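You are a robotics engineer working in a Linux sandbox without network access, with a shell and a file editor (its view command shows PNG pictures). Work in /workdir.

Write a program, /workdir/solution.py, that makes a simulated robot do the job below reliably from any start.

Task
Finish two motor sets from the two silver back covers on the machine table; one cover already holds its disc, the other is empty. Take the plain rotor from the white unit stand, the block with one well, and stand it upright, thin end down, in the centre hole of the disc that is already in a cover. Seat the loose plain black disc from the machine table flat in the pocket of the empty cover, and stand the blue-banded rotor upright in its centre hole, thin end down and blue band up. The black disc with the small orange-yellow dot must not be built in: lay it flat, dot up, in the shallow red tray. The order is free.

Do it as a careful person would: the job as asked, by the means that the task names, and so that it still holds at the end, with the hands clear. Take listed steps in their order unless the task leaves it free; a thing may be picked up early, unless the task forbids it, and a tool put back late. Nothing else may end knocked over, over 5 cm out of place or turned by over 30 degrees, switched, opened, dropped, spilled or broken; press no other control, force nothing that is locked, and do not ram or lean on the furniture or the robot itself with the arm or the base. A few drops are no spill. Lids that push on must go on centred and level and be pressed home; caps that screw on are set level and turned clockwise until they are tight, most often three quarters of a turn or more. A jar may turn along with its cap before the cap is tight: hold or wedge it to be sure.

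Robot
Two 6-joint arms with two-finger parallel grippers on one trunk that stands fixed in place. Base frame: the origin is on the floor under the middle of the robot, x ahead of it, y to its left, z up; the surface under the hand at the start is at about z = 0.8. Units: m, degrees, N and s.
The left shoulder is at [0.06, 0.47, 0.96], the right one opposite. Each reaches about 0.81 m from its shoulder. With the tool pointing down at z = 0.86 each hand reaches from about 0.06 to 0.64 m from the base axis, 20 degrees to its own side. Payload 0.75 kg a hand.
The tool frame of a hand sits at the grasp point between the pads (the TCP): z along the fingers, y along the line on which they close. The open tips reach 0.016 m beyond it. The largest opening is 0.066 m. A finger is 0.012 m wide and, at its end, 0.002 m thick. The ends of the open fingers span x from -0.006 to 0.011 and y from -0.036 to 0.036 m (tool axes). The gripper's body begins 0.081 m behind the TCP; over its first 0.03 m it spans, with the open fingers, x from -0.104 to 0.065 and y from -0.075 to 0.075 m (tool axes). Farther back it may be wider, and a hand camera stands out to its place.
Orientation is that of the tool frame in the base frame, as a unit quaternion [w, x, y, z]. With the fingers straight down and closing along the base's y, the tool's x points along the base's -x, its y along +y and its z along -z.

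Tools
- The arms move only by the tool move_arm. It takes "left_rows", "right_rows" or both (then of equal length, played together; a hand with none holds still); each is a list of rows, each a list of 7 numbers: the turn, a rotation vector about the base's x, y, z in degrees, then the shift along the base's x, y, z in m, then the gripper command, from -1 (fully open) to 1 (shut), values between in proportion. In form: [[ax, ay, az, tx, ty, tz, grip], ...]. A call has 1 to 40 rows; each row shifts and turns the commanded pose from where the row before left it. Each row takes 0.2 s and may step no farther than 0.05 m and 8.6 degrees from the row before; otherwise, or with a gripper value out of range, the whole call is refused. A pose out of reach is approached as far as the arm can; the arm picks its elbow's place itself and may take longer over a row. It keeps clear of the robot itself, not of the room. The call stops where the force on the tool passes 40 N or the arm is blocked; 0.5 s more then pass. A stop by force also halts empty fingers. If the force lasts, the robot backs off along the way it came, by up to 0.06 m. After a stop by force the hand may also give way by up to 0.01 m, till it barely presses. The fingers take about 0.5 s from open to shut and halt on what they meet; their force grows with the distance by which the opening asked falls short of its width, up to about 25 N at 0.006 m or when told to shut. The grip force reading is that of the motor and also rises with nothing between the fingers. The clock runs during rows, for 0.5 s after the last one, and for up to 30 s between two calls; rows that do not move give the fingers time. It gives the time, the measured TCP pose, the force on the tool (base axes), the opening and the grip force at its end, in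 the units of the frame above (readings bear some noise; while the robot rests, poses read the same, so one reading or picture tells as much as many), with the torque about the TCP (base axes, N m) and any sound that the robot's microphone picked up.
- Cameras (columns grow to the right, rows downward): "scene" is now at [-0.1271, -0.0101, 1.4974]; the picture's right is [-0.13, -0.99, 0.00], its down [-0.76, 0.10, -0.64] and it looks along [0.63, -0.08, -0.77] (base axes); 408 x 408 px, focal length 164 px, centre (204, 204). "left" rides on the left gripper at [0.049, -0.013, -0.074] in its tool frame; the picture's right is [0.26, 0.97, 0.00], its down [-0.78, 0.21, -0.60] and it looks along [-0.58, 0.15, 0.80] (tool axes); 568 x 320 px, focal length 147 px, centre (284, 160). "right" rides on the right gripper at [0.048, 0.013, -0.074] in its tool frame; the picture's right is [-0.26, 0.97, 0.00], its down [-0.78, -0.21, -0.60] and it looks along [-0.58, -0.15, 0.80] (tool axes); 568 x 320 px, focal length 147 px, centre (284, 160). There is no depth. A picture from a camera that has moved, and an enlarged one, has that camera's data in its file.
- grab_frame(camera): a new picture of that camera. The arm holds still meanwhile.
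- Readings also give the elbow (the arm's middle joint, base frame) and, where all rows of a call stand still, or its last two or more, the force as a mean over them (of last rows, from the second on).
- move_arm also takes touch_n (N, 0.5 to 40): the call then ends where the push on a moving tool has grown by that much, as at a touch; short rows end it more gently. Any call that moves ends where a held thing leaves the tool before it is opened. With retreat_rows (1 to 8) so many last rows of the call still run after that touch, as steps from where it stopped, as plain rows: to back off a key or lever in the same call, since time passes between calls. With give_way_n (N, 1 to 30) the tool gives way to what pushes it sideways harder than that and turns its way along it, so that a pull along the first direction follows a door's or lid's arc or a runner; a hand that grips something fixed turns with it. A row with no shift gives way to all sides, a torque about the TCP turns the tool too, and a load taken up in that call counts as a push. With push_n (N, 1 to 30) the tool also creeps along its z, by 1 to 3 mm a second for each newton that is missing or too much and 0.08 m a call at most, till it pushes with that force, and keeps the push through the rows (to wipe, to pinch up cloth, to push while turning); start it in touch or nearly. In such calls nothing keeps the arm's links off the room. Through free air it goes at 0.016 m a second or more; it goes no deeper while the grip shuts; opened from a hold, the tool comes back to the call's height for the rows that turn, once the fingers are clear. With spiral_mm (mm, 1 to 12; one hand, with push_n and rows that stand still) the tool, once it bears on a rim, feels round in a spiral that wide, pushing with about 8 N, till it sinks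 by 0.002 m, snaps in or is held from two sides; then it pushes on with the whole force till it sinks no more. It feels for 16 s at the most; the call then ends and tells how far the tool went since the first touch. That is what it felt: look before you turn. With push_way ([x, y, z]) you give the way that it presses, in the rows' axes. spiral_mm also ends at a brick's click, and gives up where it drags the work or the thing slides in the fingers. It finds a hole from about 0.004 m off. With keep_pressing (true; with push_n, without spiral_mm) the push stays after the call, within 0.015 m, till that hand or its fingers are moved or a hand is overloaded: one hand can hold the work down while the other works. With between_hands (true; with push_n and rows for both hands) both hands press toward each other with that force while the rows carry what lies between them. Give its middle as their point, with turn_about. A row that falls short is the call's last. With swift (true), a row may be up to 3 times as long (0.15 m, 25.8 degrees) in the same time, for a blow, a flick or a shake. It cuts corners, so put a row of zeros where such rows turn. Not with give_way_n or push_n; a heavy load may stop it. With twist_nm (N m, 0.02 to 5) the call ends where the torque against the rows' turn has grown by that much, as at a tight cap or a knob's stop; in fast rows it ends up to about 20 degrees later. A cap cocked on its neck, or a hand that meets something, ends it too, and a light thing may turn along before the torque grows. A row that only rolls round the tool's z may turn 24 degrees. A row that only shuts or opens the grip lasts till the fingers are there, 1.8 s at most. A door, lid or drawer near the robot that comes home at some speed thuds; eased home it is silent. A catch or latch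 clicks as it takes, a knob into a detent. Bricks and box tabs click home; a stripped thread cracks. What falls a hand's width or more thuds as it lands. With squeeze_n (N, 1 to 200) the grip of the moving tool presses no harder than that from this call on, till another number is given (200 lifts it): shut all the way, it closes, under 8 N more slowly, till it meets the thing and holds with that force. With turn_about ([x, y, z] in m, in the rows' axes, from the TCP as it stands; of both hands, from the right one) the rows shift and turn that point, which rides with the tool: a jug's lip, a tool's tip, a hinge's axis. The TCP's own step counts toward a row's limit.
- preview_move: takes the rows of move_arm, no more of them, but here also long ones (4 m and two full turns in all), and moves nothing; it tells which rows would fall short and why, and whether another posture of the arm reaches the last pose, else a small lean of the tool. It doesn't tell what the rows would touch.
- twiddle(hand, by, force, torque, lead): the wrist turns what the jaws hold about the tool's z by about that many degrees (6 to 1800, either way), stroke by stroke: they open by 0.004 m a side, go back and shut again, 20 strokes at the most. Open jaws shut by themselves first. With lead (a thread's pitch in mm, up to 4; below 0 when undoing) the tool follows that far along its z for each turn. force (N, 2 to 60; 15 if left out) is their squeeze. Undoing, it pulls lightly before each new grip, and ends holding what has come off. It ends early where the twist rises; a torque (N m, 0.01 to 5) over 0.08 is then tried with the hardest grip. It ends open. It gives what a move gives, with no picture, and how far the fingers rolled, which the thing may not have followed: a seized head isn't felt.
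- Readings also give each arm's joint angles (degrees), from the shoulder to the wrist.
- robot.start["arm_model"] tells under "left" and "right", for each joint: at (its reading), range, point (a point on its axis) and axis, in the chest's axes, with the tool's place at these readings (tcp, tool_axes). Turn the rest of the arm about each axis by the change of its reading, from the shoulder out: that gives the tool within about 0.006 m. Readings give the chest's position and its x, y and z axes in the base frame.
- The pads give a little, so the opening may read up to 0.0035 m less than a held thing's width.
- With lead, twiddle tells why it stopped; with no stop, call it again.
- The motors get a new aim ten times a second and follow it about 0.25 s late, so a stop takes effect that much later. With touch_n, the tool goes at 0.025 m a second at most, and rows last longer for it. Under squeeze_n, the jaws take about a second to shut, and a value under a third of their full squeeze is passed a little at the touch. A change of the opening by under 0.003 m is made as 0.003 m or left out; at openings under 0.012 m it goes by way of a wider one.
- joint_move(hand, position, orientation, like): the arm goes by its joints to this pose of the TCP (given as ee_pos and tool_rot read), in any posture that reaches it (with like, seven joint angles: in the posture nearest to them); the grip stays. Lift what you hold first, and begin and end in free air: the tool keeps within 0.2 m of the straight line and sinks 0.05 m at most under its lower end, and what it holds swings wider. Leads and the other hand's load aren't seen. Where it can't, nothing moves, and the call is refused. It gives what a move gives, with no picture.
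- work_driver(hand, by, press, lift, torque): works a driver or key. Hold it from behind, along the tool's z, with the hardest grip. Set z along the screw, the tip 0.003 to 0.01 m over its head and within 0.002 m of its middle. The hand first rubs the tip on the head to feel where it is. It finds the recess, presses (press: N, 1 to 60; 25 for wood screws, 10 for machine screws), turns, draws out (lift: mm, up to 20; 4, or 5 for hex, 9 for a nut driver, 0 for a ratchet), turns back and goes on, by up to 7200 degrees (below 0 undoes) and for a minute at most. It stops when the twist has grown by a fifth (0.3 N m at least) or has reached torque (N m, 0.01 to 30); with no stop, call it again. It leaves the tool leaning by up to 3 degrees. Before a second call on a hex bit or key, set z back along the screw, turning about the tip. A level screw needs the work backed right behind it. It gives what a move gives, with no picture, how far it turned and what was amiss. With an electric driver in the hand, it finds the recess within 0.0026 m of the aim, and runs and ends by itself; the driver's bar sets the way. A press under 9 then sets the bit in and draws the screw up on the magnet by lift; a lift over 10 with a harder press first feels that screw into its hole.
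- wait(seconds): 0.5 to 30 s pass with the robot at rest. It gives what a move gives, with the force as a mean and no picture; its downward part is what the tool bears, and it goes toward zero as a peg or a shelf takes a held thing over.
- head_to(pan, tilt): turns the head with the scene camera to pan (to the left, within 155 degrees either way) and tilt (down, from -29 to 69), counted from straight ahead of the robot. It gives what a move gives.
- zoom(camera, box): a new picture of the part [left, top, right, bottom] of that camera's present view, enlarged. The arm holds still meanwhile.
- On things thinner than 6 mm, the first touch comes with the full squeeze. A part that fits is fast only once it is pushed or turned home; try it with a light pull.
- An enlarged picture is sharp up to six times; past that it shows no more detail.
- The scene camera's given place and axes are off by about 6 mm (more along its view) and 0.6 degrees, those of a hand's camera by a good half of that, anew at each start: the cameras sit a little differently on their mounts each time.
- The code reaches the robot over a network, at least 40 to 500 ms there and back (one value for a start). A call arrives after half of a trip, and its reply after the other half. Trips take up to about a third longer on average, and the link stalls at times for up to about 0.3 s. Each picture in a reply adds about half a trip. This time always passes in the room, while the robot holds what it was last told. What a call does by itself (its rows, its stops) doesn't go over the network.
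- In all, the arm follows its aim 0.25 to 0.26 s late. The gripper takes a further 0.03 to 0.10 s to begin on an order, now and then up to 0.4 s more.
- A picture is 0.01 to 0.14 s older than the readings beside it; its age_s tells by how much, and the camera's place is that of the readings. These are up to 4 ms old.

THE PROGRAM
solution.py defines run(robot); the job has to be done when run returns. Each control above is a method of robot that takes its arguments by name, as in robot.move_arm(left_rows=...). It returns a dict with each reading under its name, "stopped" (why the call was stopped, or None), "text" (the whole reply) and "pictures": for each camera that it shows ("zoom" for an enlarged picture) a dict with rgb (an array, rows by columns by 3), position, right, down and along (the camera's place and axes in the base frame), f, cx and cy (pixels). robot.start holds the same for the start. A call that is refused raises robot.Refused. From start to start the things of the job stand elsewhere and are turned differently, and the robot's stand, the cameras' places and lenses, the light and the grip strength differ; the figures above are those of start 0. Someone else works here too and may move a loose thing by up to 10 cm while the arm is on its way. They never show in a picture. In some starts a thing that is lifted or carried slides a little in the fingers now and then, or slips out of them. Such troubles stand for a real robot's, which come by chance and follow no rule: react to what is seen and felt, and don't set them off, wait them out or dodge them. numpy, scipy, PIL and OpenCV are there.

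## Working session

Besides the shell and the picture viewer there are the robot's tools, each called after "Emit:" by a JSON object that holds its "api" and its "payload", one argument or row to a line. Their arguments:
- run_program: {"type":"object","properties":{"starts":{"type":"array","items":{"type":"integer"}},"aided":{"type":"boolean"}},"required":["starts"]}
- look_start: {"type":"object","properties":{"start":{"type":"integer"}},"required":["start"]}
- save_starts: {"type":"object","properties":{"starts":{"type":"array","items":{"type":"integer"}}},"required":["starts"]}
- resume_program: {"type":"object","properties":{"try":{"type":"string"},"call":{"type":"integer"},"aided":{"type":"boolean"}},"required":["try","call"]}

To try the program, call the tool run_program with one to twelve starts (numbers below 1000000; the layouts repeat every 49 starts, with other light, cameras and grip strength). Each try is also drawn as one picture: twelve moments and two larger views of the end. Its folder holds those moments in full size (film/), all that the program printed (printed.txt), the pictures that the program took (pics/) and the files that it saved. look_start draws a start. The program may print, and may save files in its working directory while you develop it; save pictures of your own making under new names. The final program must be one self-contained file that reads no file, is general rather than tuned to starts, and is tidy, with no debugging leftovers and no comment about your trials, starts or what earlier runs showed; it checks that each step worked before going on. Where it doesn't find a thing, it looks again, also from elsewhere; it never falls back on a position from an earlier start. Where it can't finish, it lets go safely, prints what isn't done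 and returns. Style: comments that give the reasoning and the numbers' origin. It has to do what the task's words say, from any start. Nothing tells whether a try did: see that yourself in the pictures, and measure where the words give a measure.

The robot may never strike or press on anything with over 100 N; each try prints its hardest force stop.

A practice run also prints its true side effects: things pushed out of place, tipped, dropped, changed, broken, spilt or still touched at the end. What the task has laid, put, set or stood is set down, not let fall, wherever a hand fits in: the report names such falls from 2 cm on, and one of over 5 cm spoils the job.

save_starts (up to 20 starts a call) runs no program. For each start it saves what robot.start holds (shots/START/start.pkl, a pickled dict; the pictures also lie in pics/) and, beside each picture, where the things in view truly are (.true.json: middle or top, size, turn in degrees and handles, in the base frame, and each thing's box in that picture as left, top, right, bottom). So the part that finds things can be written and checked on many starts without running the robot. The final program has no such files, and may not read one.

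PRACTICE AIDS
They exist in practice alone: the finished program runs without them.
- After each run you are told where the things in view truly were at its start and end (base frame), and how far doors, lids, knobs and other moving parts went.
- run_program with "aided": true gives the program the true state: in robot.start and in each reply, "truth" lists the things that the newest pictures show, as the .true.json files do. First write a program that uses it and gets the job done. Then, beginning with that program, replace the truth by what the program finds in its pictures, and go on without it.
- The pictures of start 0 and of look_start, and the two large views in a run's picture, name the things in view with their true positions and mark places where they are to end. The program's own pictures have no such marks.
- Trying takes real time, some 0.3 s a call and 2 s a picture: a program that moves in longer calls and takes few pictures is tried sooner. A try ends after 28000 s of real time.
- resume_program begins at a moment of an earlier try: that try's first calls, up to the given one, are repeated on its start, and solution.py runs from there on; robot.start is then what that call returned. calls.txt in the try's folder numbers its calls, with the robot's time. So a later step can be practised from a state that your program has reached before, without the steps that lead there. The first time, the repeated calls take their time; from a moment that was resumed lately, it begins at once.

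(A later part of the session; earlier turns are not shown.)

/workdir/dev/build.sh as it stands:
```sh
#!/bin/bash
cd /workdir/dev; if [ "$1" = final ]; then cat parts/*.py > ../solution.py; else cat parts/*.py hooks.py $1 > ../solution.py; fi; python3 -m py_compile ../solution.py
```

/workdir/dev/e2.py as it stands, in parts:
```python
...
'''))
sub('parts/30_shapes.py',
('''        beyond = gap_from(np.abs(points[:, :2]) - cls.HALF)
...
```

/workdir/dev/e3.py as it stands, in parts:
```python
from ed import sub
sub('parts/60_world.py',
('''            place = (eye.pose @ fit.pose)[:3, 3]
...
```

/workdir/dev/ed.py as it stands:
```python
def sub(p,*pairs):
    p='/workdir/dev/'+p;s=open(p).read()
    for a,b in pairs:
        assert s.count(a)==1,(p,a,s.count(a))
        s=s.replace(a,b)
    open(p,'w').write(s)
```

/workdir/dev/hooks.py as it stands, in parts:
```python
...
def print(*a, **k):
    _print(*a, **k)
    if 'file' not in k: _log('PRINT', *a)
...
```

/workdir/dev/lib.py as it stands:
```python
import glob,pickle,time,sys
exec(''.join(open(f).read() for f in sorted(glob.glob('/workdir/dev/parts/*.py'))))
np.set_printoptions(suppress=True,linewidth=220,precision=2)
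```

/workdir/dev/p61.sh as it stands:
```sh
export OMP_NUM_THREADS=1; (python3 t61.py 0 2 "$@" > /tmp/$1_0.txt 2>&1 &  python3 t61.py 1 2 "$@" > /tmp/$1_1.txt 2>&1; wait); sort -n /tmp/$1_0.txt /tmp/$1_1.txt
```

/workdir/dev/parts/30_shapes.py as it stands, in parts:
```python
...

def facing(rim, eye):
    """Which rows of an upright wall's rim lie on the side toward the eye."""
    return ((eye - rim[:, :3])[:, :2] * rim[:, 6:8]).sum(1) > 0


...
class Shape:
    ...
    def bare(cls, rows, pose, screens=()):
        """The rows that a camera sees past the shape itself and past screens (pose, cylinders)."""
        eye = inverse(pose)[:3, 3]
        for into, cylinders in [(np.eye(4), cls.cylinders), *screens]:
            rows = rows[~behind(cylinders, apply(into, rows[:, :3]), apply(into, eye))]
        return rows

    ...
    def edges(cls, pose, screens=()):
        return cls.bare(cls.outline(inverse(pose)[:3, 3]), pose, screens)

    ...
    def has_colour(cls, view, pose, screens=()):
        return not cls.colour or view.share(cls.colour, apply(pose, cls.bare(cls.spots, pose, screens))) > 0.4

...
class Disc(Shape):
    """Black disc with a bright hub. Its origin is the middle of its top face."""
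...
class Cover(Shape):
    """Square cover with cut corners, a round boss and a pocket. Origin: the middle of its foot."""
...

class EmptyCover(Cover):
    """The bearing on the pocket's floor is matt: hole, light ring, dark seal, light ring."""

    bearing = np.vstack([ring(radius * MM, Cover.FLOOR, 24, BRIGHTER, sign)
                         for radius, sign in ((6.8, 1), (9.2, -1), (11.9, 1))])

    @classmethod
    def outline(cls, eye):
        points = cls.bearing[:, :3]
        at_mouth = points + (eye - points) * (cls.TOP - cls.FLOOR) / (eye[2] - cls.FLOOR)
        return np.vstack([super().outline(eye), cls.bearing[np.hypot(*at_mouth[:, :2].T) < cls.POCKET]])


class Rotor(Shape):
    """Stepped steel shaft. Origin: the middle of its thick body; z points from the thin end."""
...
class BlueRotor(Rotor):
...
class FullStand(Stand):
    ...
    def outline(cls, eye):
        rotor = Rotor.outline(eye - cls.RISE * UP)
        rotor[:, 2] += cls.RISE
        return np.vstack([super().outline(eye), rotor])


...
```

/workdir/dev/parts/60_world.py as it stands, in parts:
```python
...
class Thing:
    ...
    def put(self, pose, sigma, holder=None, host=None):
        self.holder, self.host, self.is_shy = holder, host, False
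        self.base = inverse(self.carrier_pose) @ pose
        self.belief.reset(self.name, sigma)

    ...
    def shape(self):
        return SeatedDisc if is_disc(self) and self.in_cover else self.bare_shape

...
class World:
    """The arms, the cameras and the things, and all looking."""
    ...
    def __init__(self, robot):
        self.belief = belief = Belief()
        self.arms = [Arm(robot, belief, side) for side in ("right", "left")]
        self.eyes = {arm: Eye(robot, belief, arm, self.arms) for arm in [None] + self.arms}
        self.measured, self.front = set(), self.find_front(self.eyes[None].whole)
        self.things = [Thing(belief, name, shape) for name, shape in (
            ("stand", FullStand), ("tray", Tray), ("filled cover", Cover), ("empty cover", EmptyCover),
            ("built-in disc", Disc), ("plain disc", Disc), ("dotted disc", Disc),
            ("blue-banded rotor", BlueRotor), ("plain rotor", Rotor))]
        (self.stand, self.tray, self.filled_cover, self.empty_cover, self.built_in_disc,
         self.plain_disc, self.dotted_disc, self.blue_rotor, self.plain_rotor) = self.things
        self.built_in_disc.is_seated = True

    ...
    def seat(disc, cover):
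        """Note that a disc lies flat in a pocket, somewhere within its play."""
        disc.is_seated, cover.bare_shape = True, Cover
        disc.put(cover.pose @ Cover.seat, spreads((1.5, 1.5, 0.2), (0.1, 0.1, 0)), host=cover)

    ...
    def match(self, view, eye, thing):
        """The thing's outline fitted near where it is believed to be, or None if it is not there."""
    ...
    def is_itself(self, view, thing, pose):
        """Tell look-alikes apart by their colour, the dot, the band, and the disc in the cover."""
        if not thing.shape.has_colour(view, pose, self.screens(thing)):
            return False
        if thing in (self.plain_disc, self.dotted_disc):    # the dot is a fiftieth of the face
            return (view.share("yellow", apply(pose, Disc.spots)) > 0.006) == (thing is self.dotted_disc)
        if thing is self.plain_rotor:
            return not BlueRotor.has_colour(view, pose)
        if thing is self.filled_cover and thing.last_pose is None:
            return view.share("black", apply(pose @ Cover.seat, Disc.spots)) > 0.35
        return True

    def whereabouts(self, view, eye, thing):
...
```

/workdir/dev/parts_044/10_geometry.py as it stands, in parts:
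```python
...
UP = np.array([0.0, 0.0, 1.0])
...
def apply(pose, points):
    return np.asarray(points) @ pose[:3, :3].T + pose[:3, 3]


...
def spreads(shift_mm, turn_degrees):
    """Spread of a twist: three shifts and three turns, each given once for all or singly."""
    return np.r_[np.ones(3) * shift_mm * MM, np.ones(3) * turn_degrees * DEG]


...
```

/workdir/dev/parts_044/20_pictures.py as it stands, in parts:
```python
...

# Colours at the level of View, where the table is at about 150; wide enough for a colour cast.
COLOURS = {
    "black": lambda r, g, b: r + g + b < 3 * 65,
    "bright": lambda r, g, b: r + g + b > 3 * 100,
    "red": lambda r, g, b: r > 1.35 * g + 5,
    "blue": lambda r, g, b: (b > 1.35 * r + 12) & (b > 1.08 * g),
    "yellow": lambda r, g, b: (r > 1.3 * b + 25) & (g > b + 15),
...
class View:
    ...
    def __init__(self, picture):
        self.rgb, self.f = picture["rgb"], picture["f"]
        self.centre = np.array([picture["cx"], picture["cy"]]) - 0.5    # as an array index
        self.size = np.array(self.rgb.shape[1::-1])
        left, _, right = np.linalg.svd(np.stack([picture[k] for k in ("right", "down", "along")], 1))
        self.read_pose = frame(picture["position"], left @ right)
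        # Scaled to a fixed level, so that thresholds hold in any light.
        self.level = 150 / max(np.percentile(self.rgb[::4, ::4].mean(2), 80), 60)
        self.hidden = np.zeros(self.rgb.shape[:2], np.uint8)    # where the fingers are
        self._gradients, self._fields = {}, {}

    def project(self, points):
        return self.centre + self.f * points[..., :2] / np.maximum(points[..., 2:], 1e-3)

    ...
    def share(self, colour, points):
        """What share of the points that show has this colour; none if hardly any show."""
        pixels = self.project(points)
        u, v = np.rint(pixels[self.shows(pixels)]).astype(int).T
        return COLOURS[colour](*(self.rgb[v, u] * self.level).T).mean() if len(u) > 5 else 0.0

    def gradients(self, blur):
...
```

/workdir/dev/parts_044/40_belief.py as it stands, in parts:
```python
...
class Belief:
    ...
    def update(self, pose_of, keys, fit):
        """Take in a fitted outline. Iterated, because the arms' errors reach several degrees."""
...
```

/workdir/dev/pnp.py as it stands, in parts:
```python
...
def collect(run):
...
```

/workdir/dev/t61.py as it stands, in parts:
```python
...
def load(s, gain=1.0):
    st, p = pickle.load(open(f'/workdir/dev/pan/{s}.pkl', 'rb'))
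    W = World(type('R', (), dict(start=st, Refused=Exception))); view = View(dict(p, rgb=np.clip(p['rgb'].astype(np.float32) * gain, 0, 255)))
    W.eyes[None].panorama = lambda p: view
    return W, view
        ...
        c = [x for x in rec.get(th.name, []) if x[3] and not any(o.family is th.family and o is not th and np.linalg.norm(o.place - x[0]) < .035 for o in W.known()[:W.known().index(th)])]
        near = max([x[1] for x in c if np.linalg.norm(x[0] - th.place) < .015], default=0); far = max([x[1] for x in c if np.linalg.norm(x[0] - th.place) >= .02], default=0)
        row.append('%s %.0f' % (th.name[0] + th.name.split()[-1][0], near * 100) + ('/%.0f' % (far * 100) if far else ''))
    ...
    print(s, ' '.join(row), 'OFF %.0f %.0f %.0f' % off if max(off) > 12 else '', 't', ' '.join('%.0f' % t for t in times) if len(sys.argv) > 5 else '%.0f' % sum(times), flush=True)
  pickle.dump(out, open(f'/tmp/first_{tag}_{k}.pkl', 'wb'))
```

```bash
cd /workdir/dev; python3 - <<'E'
from ed import sub
sub('parts/30_shapes.py',
('''def facing(rim, eye):''','''def lifted(rows, height):
    return rows + height * np.eye(10)[2]


def facing(rim, eye):'''),
('''class EmptyCover(Cover):''','''class FullCover(Cover):
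    """With a disc in it, whose hub shows even where glare hides the cover's edges."""

    colour, spots = Disc.colour, apply(Cover.seat, Disc.spots)

    @classmethod
    def outline(cls, eye):
        return np.vstack([super().outline(eye), lifted(Disc.hub, cls.seat[2, 3])])


class EmptyCover(Cover):'''),
('''        rotor = Rotor.outline(eye - cls.RISE * UP)
        rotor[:, 2] += cls.RISE
        return np.vstack([super().outline(eye), rotor])
''','''        return np.vstack([super().outline(eye), lifted(Rotor.outline(eye - cls.RISE * UP), cls.RISE)])
'''))
sub('parts/60_world.py',
('''("filled cover", Cover)''','''("filled cover", FullCover)'''),
('''        """Tell look-alikes apart by their colour, the dot, the band, and the disc in the cover."""''','''        """Tell look-alikes apart by their colour, the dot and the band."""'''),
('''        if thing is self.plain_rotor:
            return not BlueRotor.has_colour(view, pose)
        if thing is self.filled_cover and thing.last_pose is None:
            return view.share("black", apply(pose @ Cover.seat, Disc.spots)) > 0.35
        return True
''','''        return thing is not self.plain_rotor or not BlueRotor.has_colour(view, pose)
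'''))
E
sed -i 's/th.place) < .015\]/th.place) < .03]/; s/th.place) >= .02\]/th.place) >= .03]/' t61.py; time bash p61.sh f 1.35 98 1 61 67 16 63 88 24 27 82 53 78 10 2 74 70 80 69 9 23
```

```text
1 ss 66 tt 100 fc 77 ec 82 pd 100 dd 100 br 68 pr 72  t 16 4 4 4 1 1 8
2 ss 79 tt 97 fc 85 ec 86 pd 100 dd 100 br 63 pr 81  t 14 4 4 4 1 1 8
9 ss 78 tt 100 fc 88 ec 87 pd 100 dd 100 br 70 pr 85  t 20 6 6 6 2 2 13
10 ss 78 tt 96 fc 90 ec 87 pd 100 dd 100 br 58 pr 79  t 15 4 4 5 2 2 8
16 ss 63 tt 100 fc 68 ec 72 pd 100 dd 100 br 67 pr 64  t 16 5 4 4 1 1 9
23 ss 78 tt 75/75 fc 83 ec 89 pd 100 dd 99 br 70 pr 82  t 17 4 6 7 2 2 11
24 ss 75 tt 100 fc 89 ec 82 pd 100 dd 100 br 66 pr 79  t 14 4 4 4 1 1 9
27 ss 74 tt 94 fc 81 ec 87 pd 100 dd 100 br 68 pr 86  t 14 4 5 6 2 2 8
53 ss 72 tt 96 fc 89 ec 85 pd 100 dd 100 br 65 pr 76  t 14 5 5 5 2 2 9
61 ss 69 tt 100 fc 85 ec 86 pd 100 dd 100 br 72 pr 77  t 16 5 4 5 1 1 9
63 ss 70 tt 100 fc 82 ec 77 pd 100 dd 100 br 74 pr 77  t 16 4 4 4 1 2 8
67 ss 67 tt 75 fc 87 ec 73 pd 100 dd 100 br 70 pr 77  t 16 4 4 5 2 2 9
69 ss 76 tt 100/72 fc 78 ec 83 pd 100 dd 100 br 70 pr 81  t 15 4 4 4 1 1 9
70 ss 80 tt 80 fc 86 ec 87 pd 100 dd 100 br 62 pr 83  t 12 4 3 4 1 1 7
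74 ss 81 tt 100 fc 92 ec 84 pd 100 dd 100 br 66 pr 85  t 13 4 4 5 2 2 9
78 ss 82 tt 100 fc 82 ec 78 pd 100 dd 100 br 66 pr 84  t 13 4 4 4 1 1 8
80 ss 73 tt 100 fc 83 ec 85 pd 100 dd 100 br 70 pr 81  t 17 5 5 5 2 3 10
82 ss 80 tt 100 fc 75 ec 84 pd 100 dd 100 br 67 pr 80  t 13 4 4 4 1 1 8
88 ss 74 tt 100 fc 87 ec 88 pd 100 dd 100 br 66 pr 81  t 16 4 4 4 1 1 8
98 ss 64 tt 100 fc 76 ec 78 pd 100 dd 100 br 70 pr 76  t 15 4 4 4 1 1 8
real	7m1.051s
user	13m15.530s
sys	0m8.200s
```

```bash
cd /workdir/dev; python3 - <<'E'
from ed import sub
sub('t61.py', ('''    W = World(type''', '''    if gain < 0:
        g = np.random.default_rng(s); rgb = p['rgb'].astype(np.float32); c = g.choice([-.1, .1]); k = g.uniform(.55, 1)
        rgb = cv2.GaussianBlur(rgb, (0, 0), g.uniform(.3, 1.1)) * k * np.array([1 + c, 1 + g.uniform(-.04, .04), 1 - c]) + g.normal(0, 3, rgb.shape)
        p, gain = dict(p, rgb=rgb), 1
    W = World(type'''))
E
time bash p61.sh g -1 98 1 61 67 16 63 88 24 27 82 53 78 10 2 74 70 80 69 9 23 3 77 62 30
```

```text
1 ss 90 tt 100/61 fc 86 ec 84 pd 100/99 dotted disc MISSING br 66 pr 79  t 18 5 5 5 2 10 12
2 ss 74 tt 95 fc 84 ec 81 pd 100 dd 100 br 61 pr 78  t 15 4 3 4 1 1 8
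3 ss 78 tt 97 fc 79 ec 79 pd 100 dd 100 br 60 pr 76  t 13 4 3 4 1 1 8
9 ss 80 tt 100 fc 85 ec 83 pd 100 dd 100 br 67 pr 84  t 16 5 5 5 2 2 10
10 ss 80 tt 88 fc 82 ec 82 pd 100 dd 100 br 57 pr 70  t 13 4 4 5 2 2 19
16 ss 85 tt 97/51 fc 88 ec 80 pd 100 dd 100 br 67 pr 80  t 19 5 4 4 1 1 9
23 ss 86 tt 75/75 fc 88 ec 91 pd 100 dd 99 br 66 pr 81  t 15 4 5 5 2 2 11
24 ss 74 tt 100 fc 87 ec 80 pd 100/100 dotted disc MISSING br 60 pr 0 OFF 320 320 321 t 15 5 5 4 2 9 0
27 ss 81 tt 94 fc 92 ec 91 pd 100 dd 100 br 65 pr 82  t 16 5 5 5 2 2 11
30 ss 78 tt 100 fc 93 ec 89 pd 100 dd 100 br 70 pr 80  t 13 4 3 3 1 1 8
53 ss 75 tt 92 fc 90 ec 84 pd 100 dd 100 br 62 pr 83  t 14 4 4 4 2 2 8
61 ss 85 tt 100 fc 84 ec 89 pd 100 dd 100 br 68 pr 87  t 17 5 5 5 2 1 12
62 ss 79 tt 76 fc 81 ec 77 pd 100 dd 100 br 62 pr 82  t 13 4 3 4 1 1 10
63 ss 80 tt 100 fc 87 ec 81 pd 100 dd 100 br 71 pr 81  t 18 5 5 5 2 1 10
67 ss 89 tt 71 fc 88 ec 83 pd 100 dd 100 br 61 pr 82  t 17 6 5 5 2 2 10
69 ss 87 tt 96 fc 81 ec 80 pd 100 dd 100 br 59 pr 75  t 15 4 4 4 1 1 9
70 ss 85 tt 97 fc 85 ec 88 pd 100 dd 100 br 60 pr 78  t 13 4 4 4 2 1 9
74 ss 81 tt 100 fc 89 ec 81 pd 100 dd 100 br 59 pr 82  t 15 5 4 4 2 2 18
77 ss 83 tt 100 fc 90 ec 90 pd 100 dd 100 br 63 pr 84  t 16 4 4 4 1 1 8
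78 ss 81 tt 96 fc 77 ec 78 pd 100 dd 100 br 62 pr 83  t 14 5 4 5 2 1 9
80 ss 84 tt 100 fc 90 ec 86 pd 100 dd 100 br 71 pr 86  t 14 4 4 5 2 2 9
82 ss 87 tt 99 fc 85 ec 87 pd 100 dd 100 br 67 pr 81  t 14 4 4 4 1 1 8
88 ss 73 tt 99 fc 85 ec 82 pd 100 dd 100 br 60 pr 76  t 15 5 4 5 2 1 9
98 ss 86 tt 100/50 fc 80 ec 81 pd 100/100 dd 100 br 69 pr 86  t 18 5 4 5 1 1 12
real	8m45.728s
user	16m44.782s
sys	0m10.094s
```

```bash
cd /workdir/dev; cat > t66.py <<'E'
from t61 import *
import gc
P = {}
for tag in 'ged':
    for k in (0, 1):
        try: D = pickle.load(open(f'/tmp/first_{tag}_{k}.pkl', 'rb'))
        except Exception: continue
        if tag != 'g': P.update(D)
pickle.dump(P, open('pan/poses.p', 'wb')); print(len(P))
rows = []
for s in sorted(P):
    gc.collect(); W, view = load(s); eye = W.eyes[None]; out = [s]
    rgb = view.rgb[::4, ::4].reshape(-1, 3); m = rgb.mean(1); mid = rgb[(m > np.percentile(m, 30)) & (rgb.max(1) < 245)]
    out += [np.median(mid[:, 2] / mid[:, 0]), np.median(mid[:, 1] / mid[:, 0])]
    for name in ('dotted disc', 'plain disc'):
        th = W.dotted_disc; th.put(P[s][name], spreads(8, 0.5)); fit = W.match(view, eye, th)
        px = np.rint(view.project(apply(fit.pose, Disc.spots))).astype(int); c = view.rgb[px[:, 1], px[:, 0]] * view.level
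        y = (c[:, 0] + c[:, 1]) / 2 - c[:, 2]; o = np.argsort(-y)
        out += [view.share('yellow', apply(fit.pose, Disc.spots)) * len(c), y[o[2]]]
        if name == 'dotted disc': out += list(c[o[2]])
    rows.append(out)
A = np.array(rows); np.set_printoptions(precision=2)
print('s b/r g/r | n y3 r g b | n y3'); print(np.percentile(A, [0, 5, 50, 95, 100], axis=0)); print(A[np.argsort(A[:, 4])[:4]]); print(A[np.argsort(-A[:, 1])[:3]])
E
python3 t66.py
```

```text
44
s b/r g/r | n y3 r g b | n y3
[[  2.     0.9    0.98  10.    70.84 155.96 135.9   64.25   0.    -4.74]
 [  6.3    0.95   1.    10.3   76.95 165.82 136.49  68.27   0.    -3.28]
 [ 57.     1.07   1.07  14.    90.13 183.27 149.53  76.39   0.     2.26]
 [ 97.35   1.2    1.15  17.85 100.36 199.61 166.88  90.9    0.    11.55]
 [114.     1.31   1.2   19.   109.59 217.04 172.6   92.25   0.    16.12]]
[[ 30.     1.2    1.15  10.    70.84 155.96 136.    75.14   0.    -0.95]
 [ 66.     1.25   1.14  14.    73.45 161.59 136.76  75.72   0.    -3.32]
 [ 24.     1.31   1.2   13.    76.56 173.05 158.68  89.3    0.    -4.74]
 [ 68.     1.07   1.06  15.    79.11 166.21 141.53  74.76   0.     2.12]]
[[ 24.     1.31   1.2   13.    76.56 173.05 158.68  89.3    0.    -4.74]
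 [ 66.     1.25   1.14  14.    73.45 161.59 136.76  75.72   0.    -3.32]
 [ 12.     1.2    1.13  15.    84.67 188.59 161.01  90.13   0.    -3.76]]
```

```bash
cd /workdir/dev; python3 - <<'E'
from ed import sub
sub('parts/20_pictures.py',
('''# Colours at the level of View, where the table is at about 150; wide enough for a colour cast.''',
 '''# Colours in a View of the whole table, scaled so that the table is a neutral grey of about 150.'''),
('''        self.level = 150 / max(np.percentile(self.rgb[::4, ::4].mean(2), 80), 60)
''','''        self.level = 150 / max(np.percentile(self.rgb[::4, ::4].mean(2), 80), 60)
        self.tint = np.percentile(self.rgb[::4, ::4], 60, axis=(0, 1)) + 1.0
'''),
('''        return COLOURS[colour](*(self.rgb[v, u] * self.level).T).mean() if len(u) > 5 else 0.0
''','''        balanced = self.rgb[v, u] * self.level * self.tint.mean() / self.tint
        return COLOURS[colour](*balanced.T).mean() if len(u) > 5 else 0.0
'''))
E
cat > t66.py <<'E'
from t61 import *
import gc
P = pickle.load(open('pan/poses.p', 'rb'))
for gain in (1, -1, 1.35):
  rows = []
  for s in sorted(P):
    gc.collect(); W, view = load(s, gain); eye = W.eyes[None]; out = [s]
    for name, th, col in (('dotted disc', W.dotted_disc, 'yellow'), ('plain disc', W.plain_disc, 'yellow'), ('blue-banded rotor', W.blue_rotor, 'blue'), ('plain rotor', W.plain_rotor, 'blue'), ('tray', W.tray, 'red'), ('plain disc', W.plain_disc, 'black'), ('filled cover', W.filled_cover, 'black'), ('empty cover', W.empty_cover, 'black'), ('stand', W.stand, 'bright')):
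        th.put(P[s][name], spreads(8, 0.5)); fit = W.match(view, eye, th); shape = {'plain rotor': BlueRotor, 'empty cover': FullCover}.get(name, th.shape)
        out.append(view.share(col, apply(fit.pose, shape.bare(shape.spots, fit.pose))) * 100 if fit else np.nan); th.base = None
    rows.append(out)
  A = np.array(rows); print(gain, 'dot plain | blue plainrotor | red black filled empty stand', np.isnan(A).sum(0)); print(np.nanpercentile(A, [0, 50, 100], axis=0)[:, 1:])
E
python3 t66.py
```

```text
1 dot plain | blue plainrotor | red black filled empty stand [0 0 0 0 0 0 0 0 0 0]
[[  2.08   0.    76.47   0.   100.    97.5   96.46  12.5   98.99]
 [  3.12   0.    82.35   0.   100.    98.54  98.12  18.54 100.  ]
 [  3.75   0.    91.43   0.   100.    98.96  99.17  24.79 100.  ]]
-1 dot plain | blue plainrotor | red black filled empty stand [0 0 0 0 0 0 0 0 0 0]
[[  2.29   0.    73.53   0.    98.89  97.08  96.25   7.29 100.  ]
 [  3.12   0.    82.61   0.   100.    98.12  97.6   17.08 100.  ]
 [  3.75   0.    90.62   2.86 100.    98.96  99.38  24.17 100.  ]]
1.35 dot plain | blue plainrotor | red black filled empty stand [0 0 0 0 0 0 0 0 0 0]
[[  1.04   0.    76.47   0.    98.89  96.88  96.46   8.54  98.99]
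 [  2.92   0.    82.09   0.   100.    98.33  98.12  18.02 100.  ]
 [  3.54   0.    91.43   0.   100.    98.96  99.38  24.58 100.  ]]
```

```bash
cd /workdir/dev; ./build.sh
```

```text
(no output)
```

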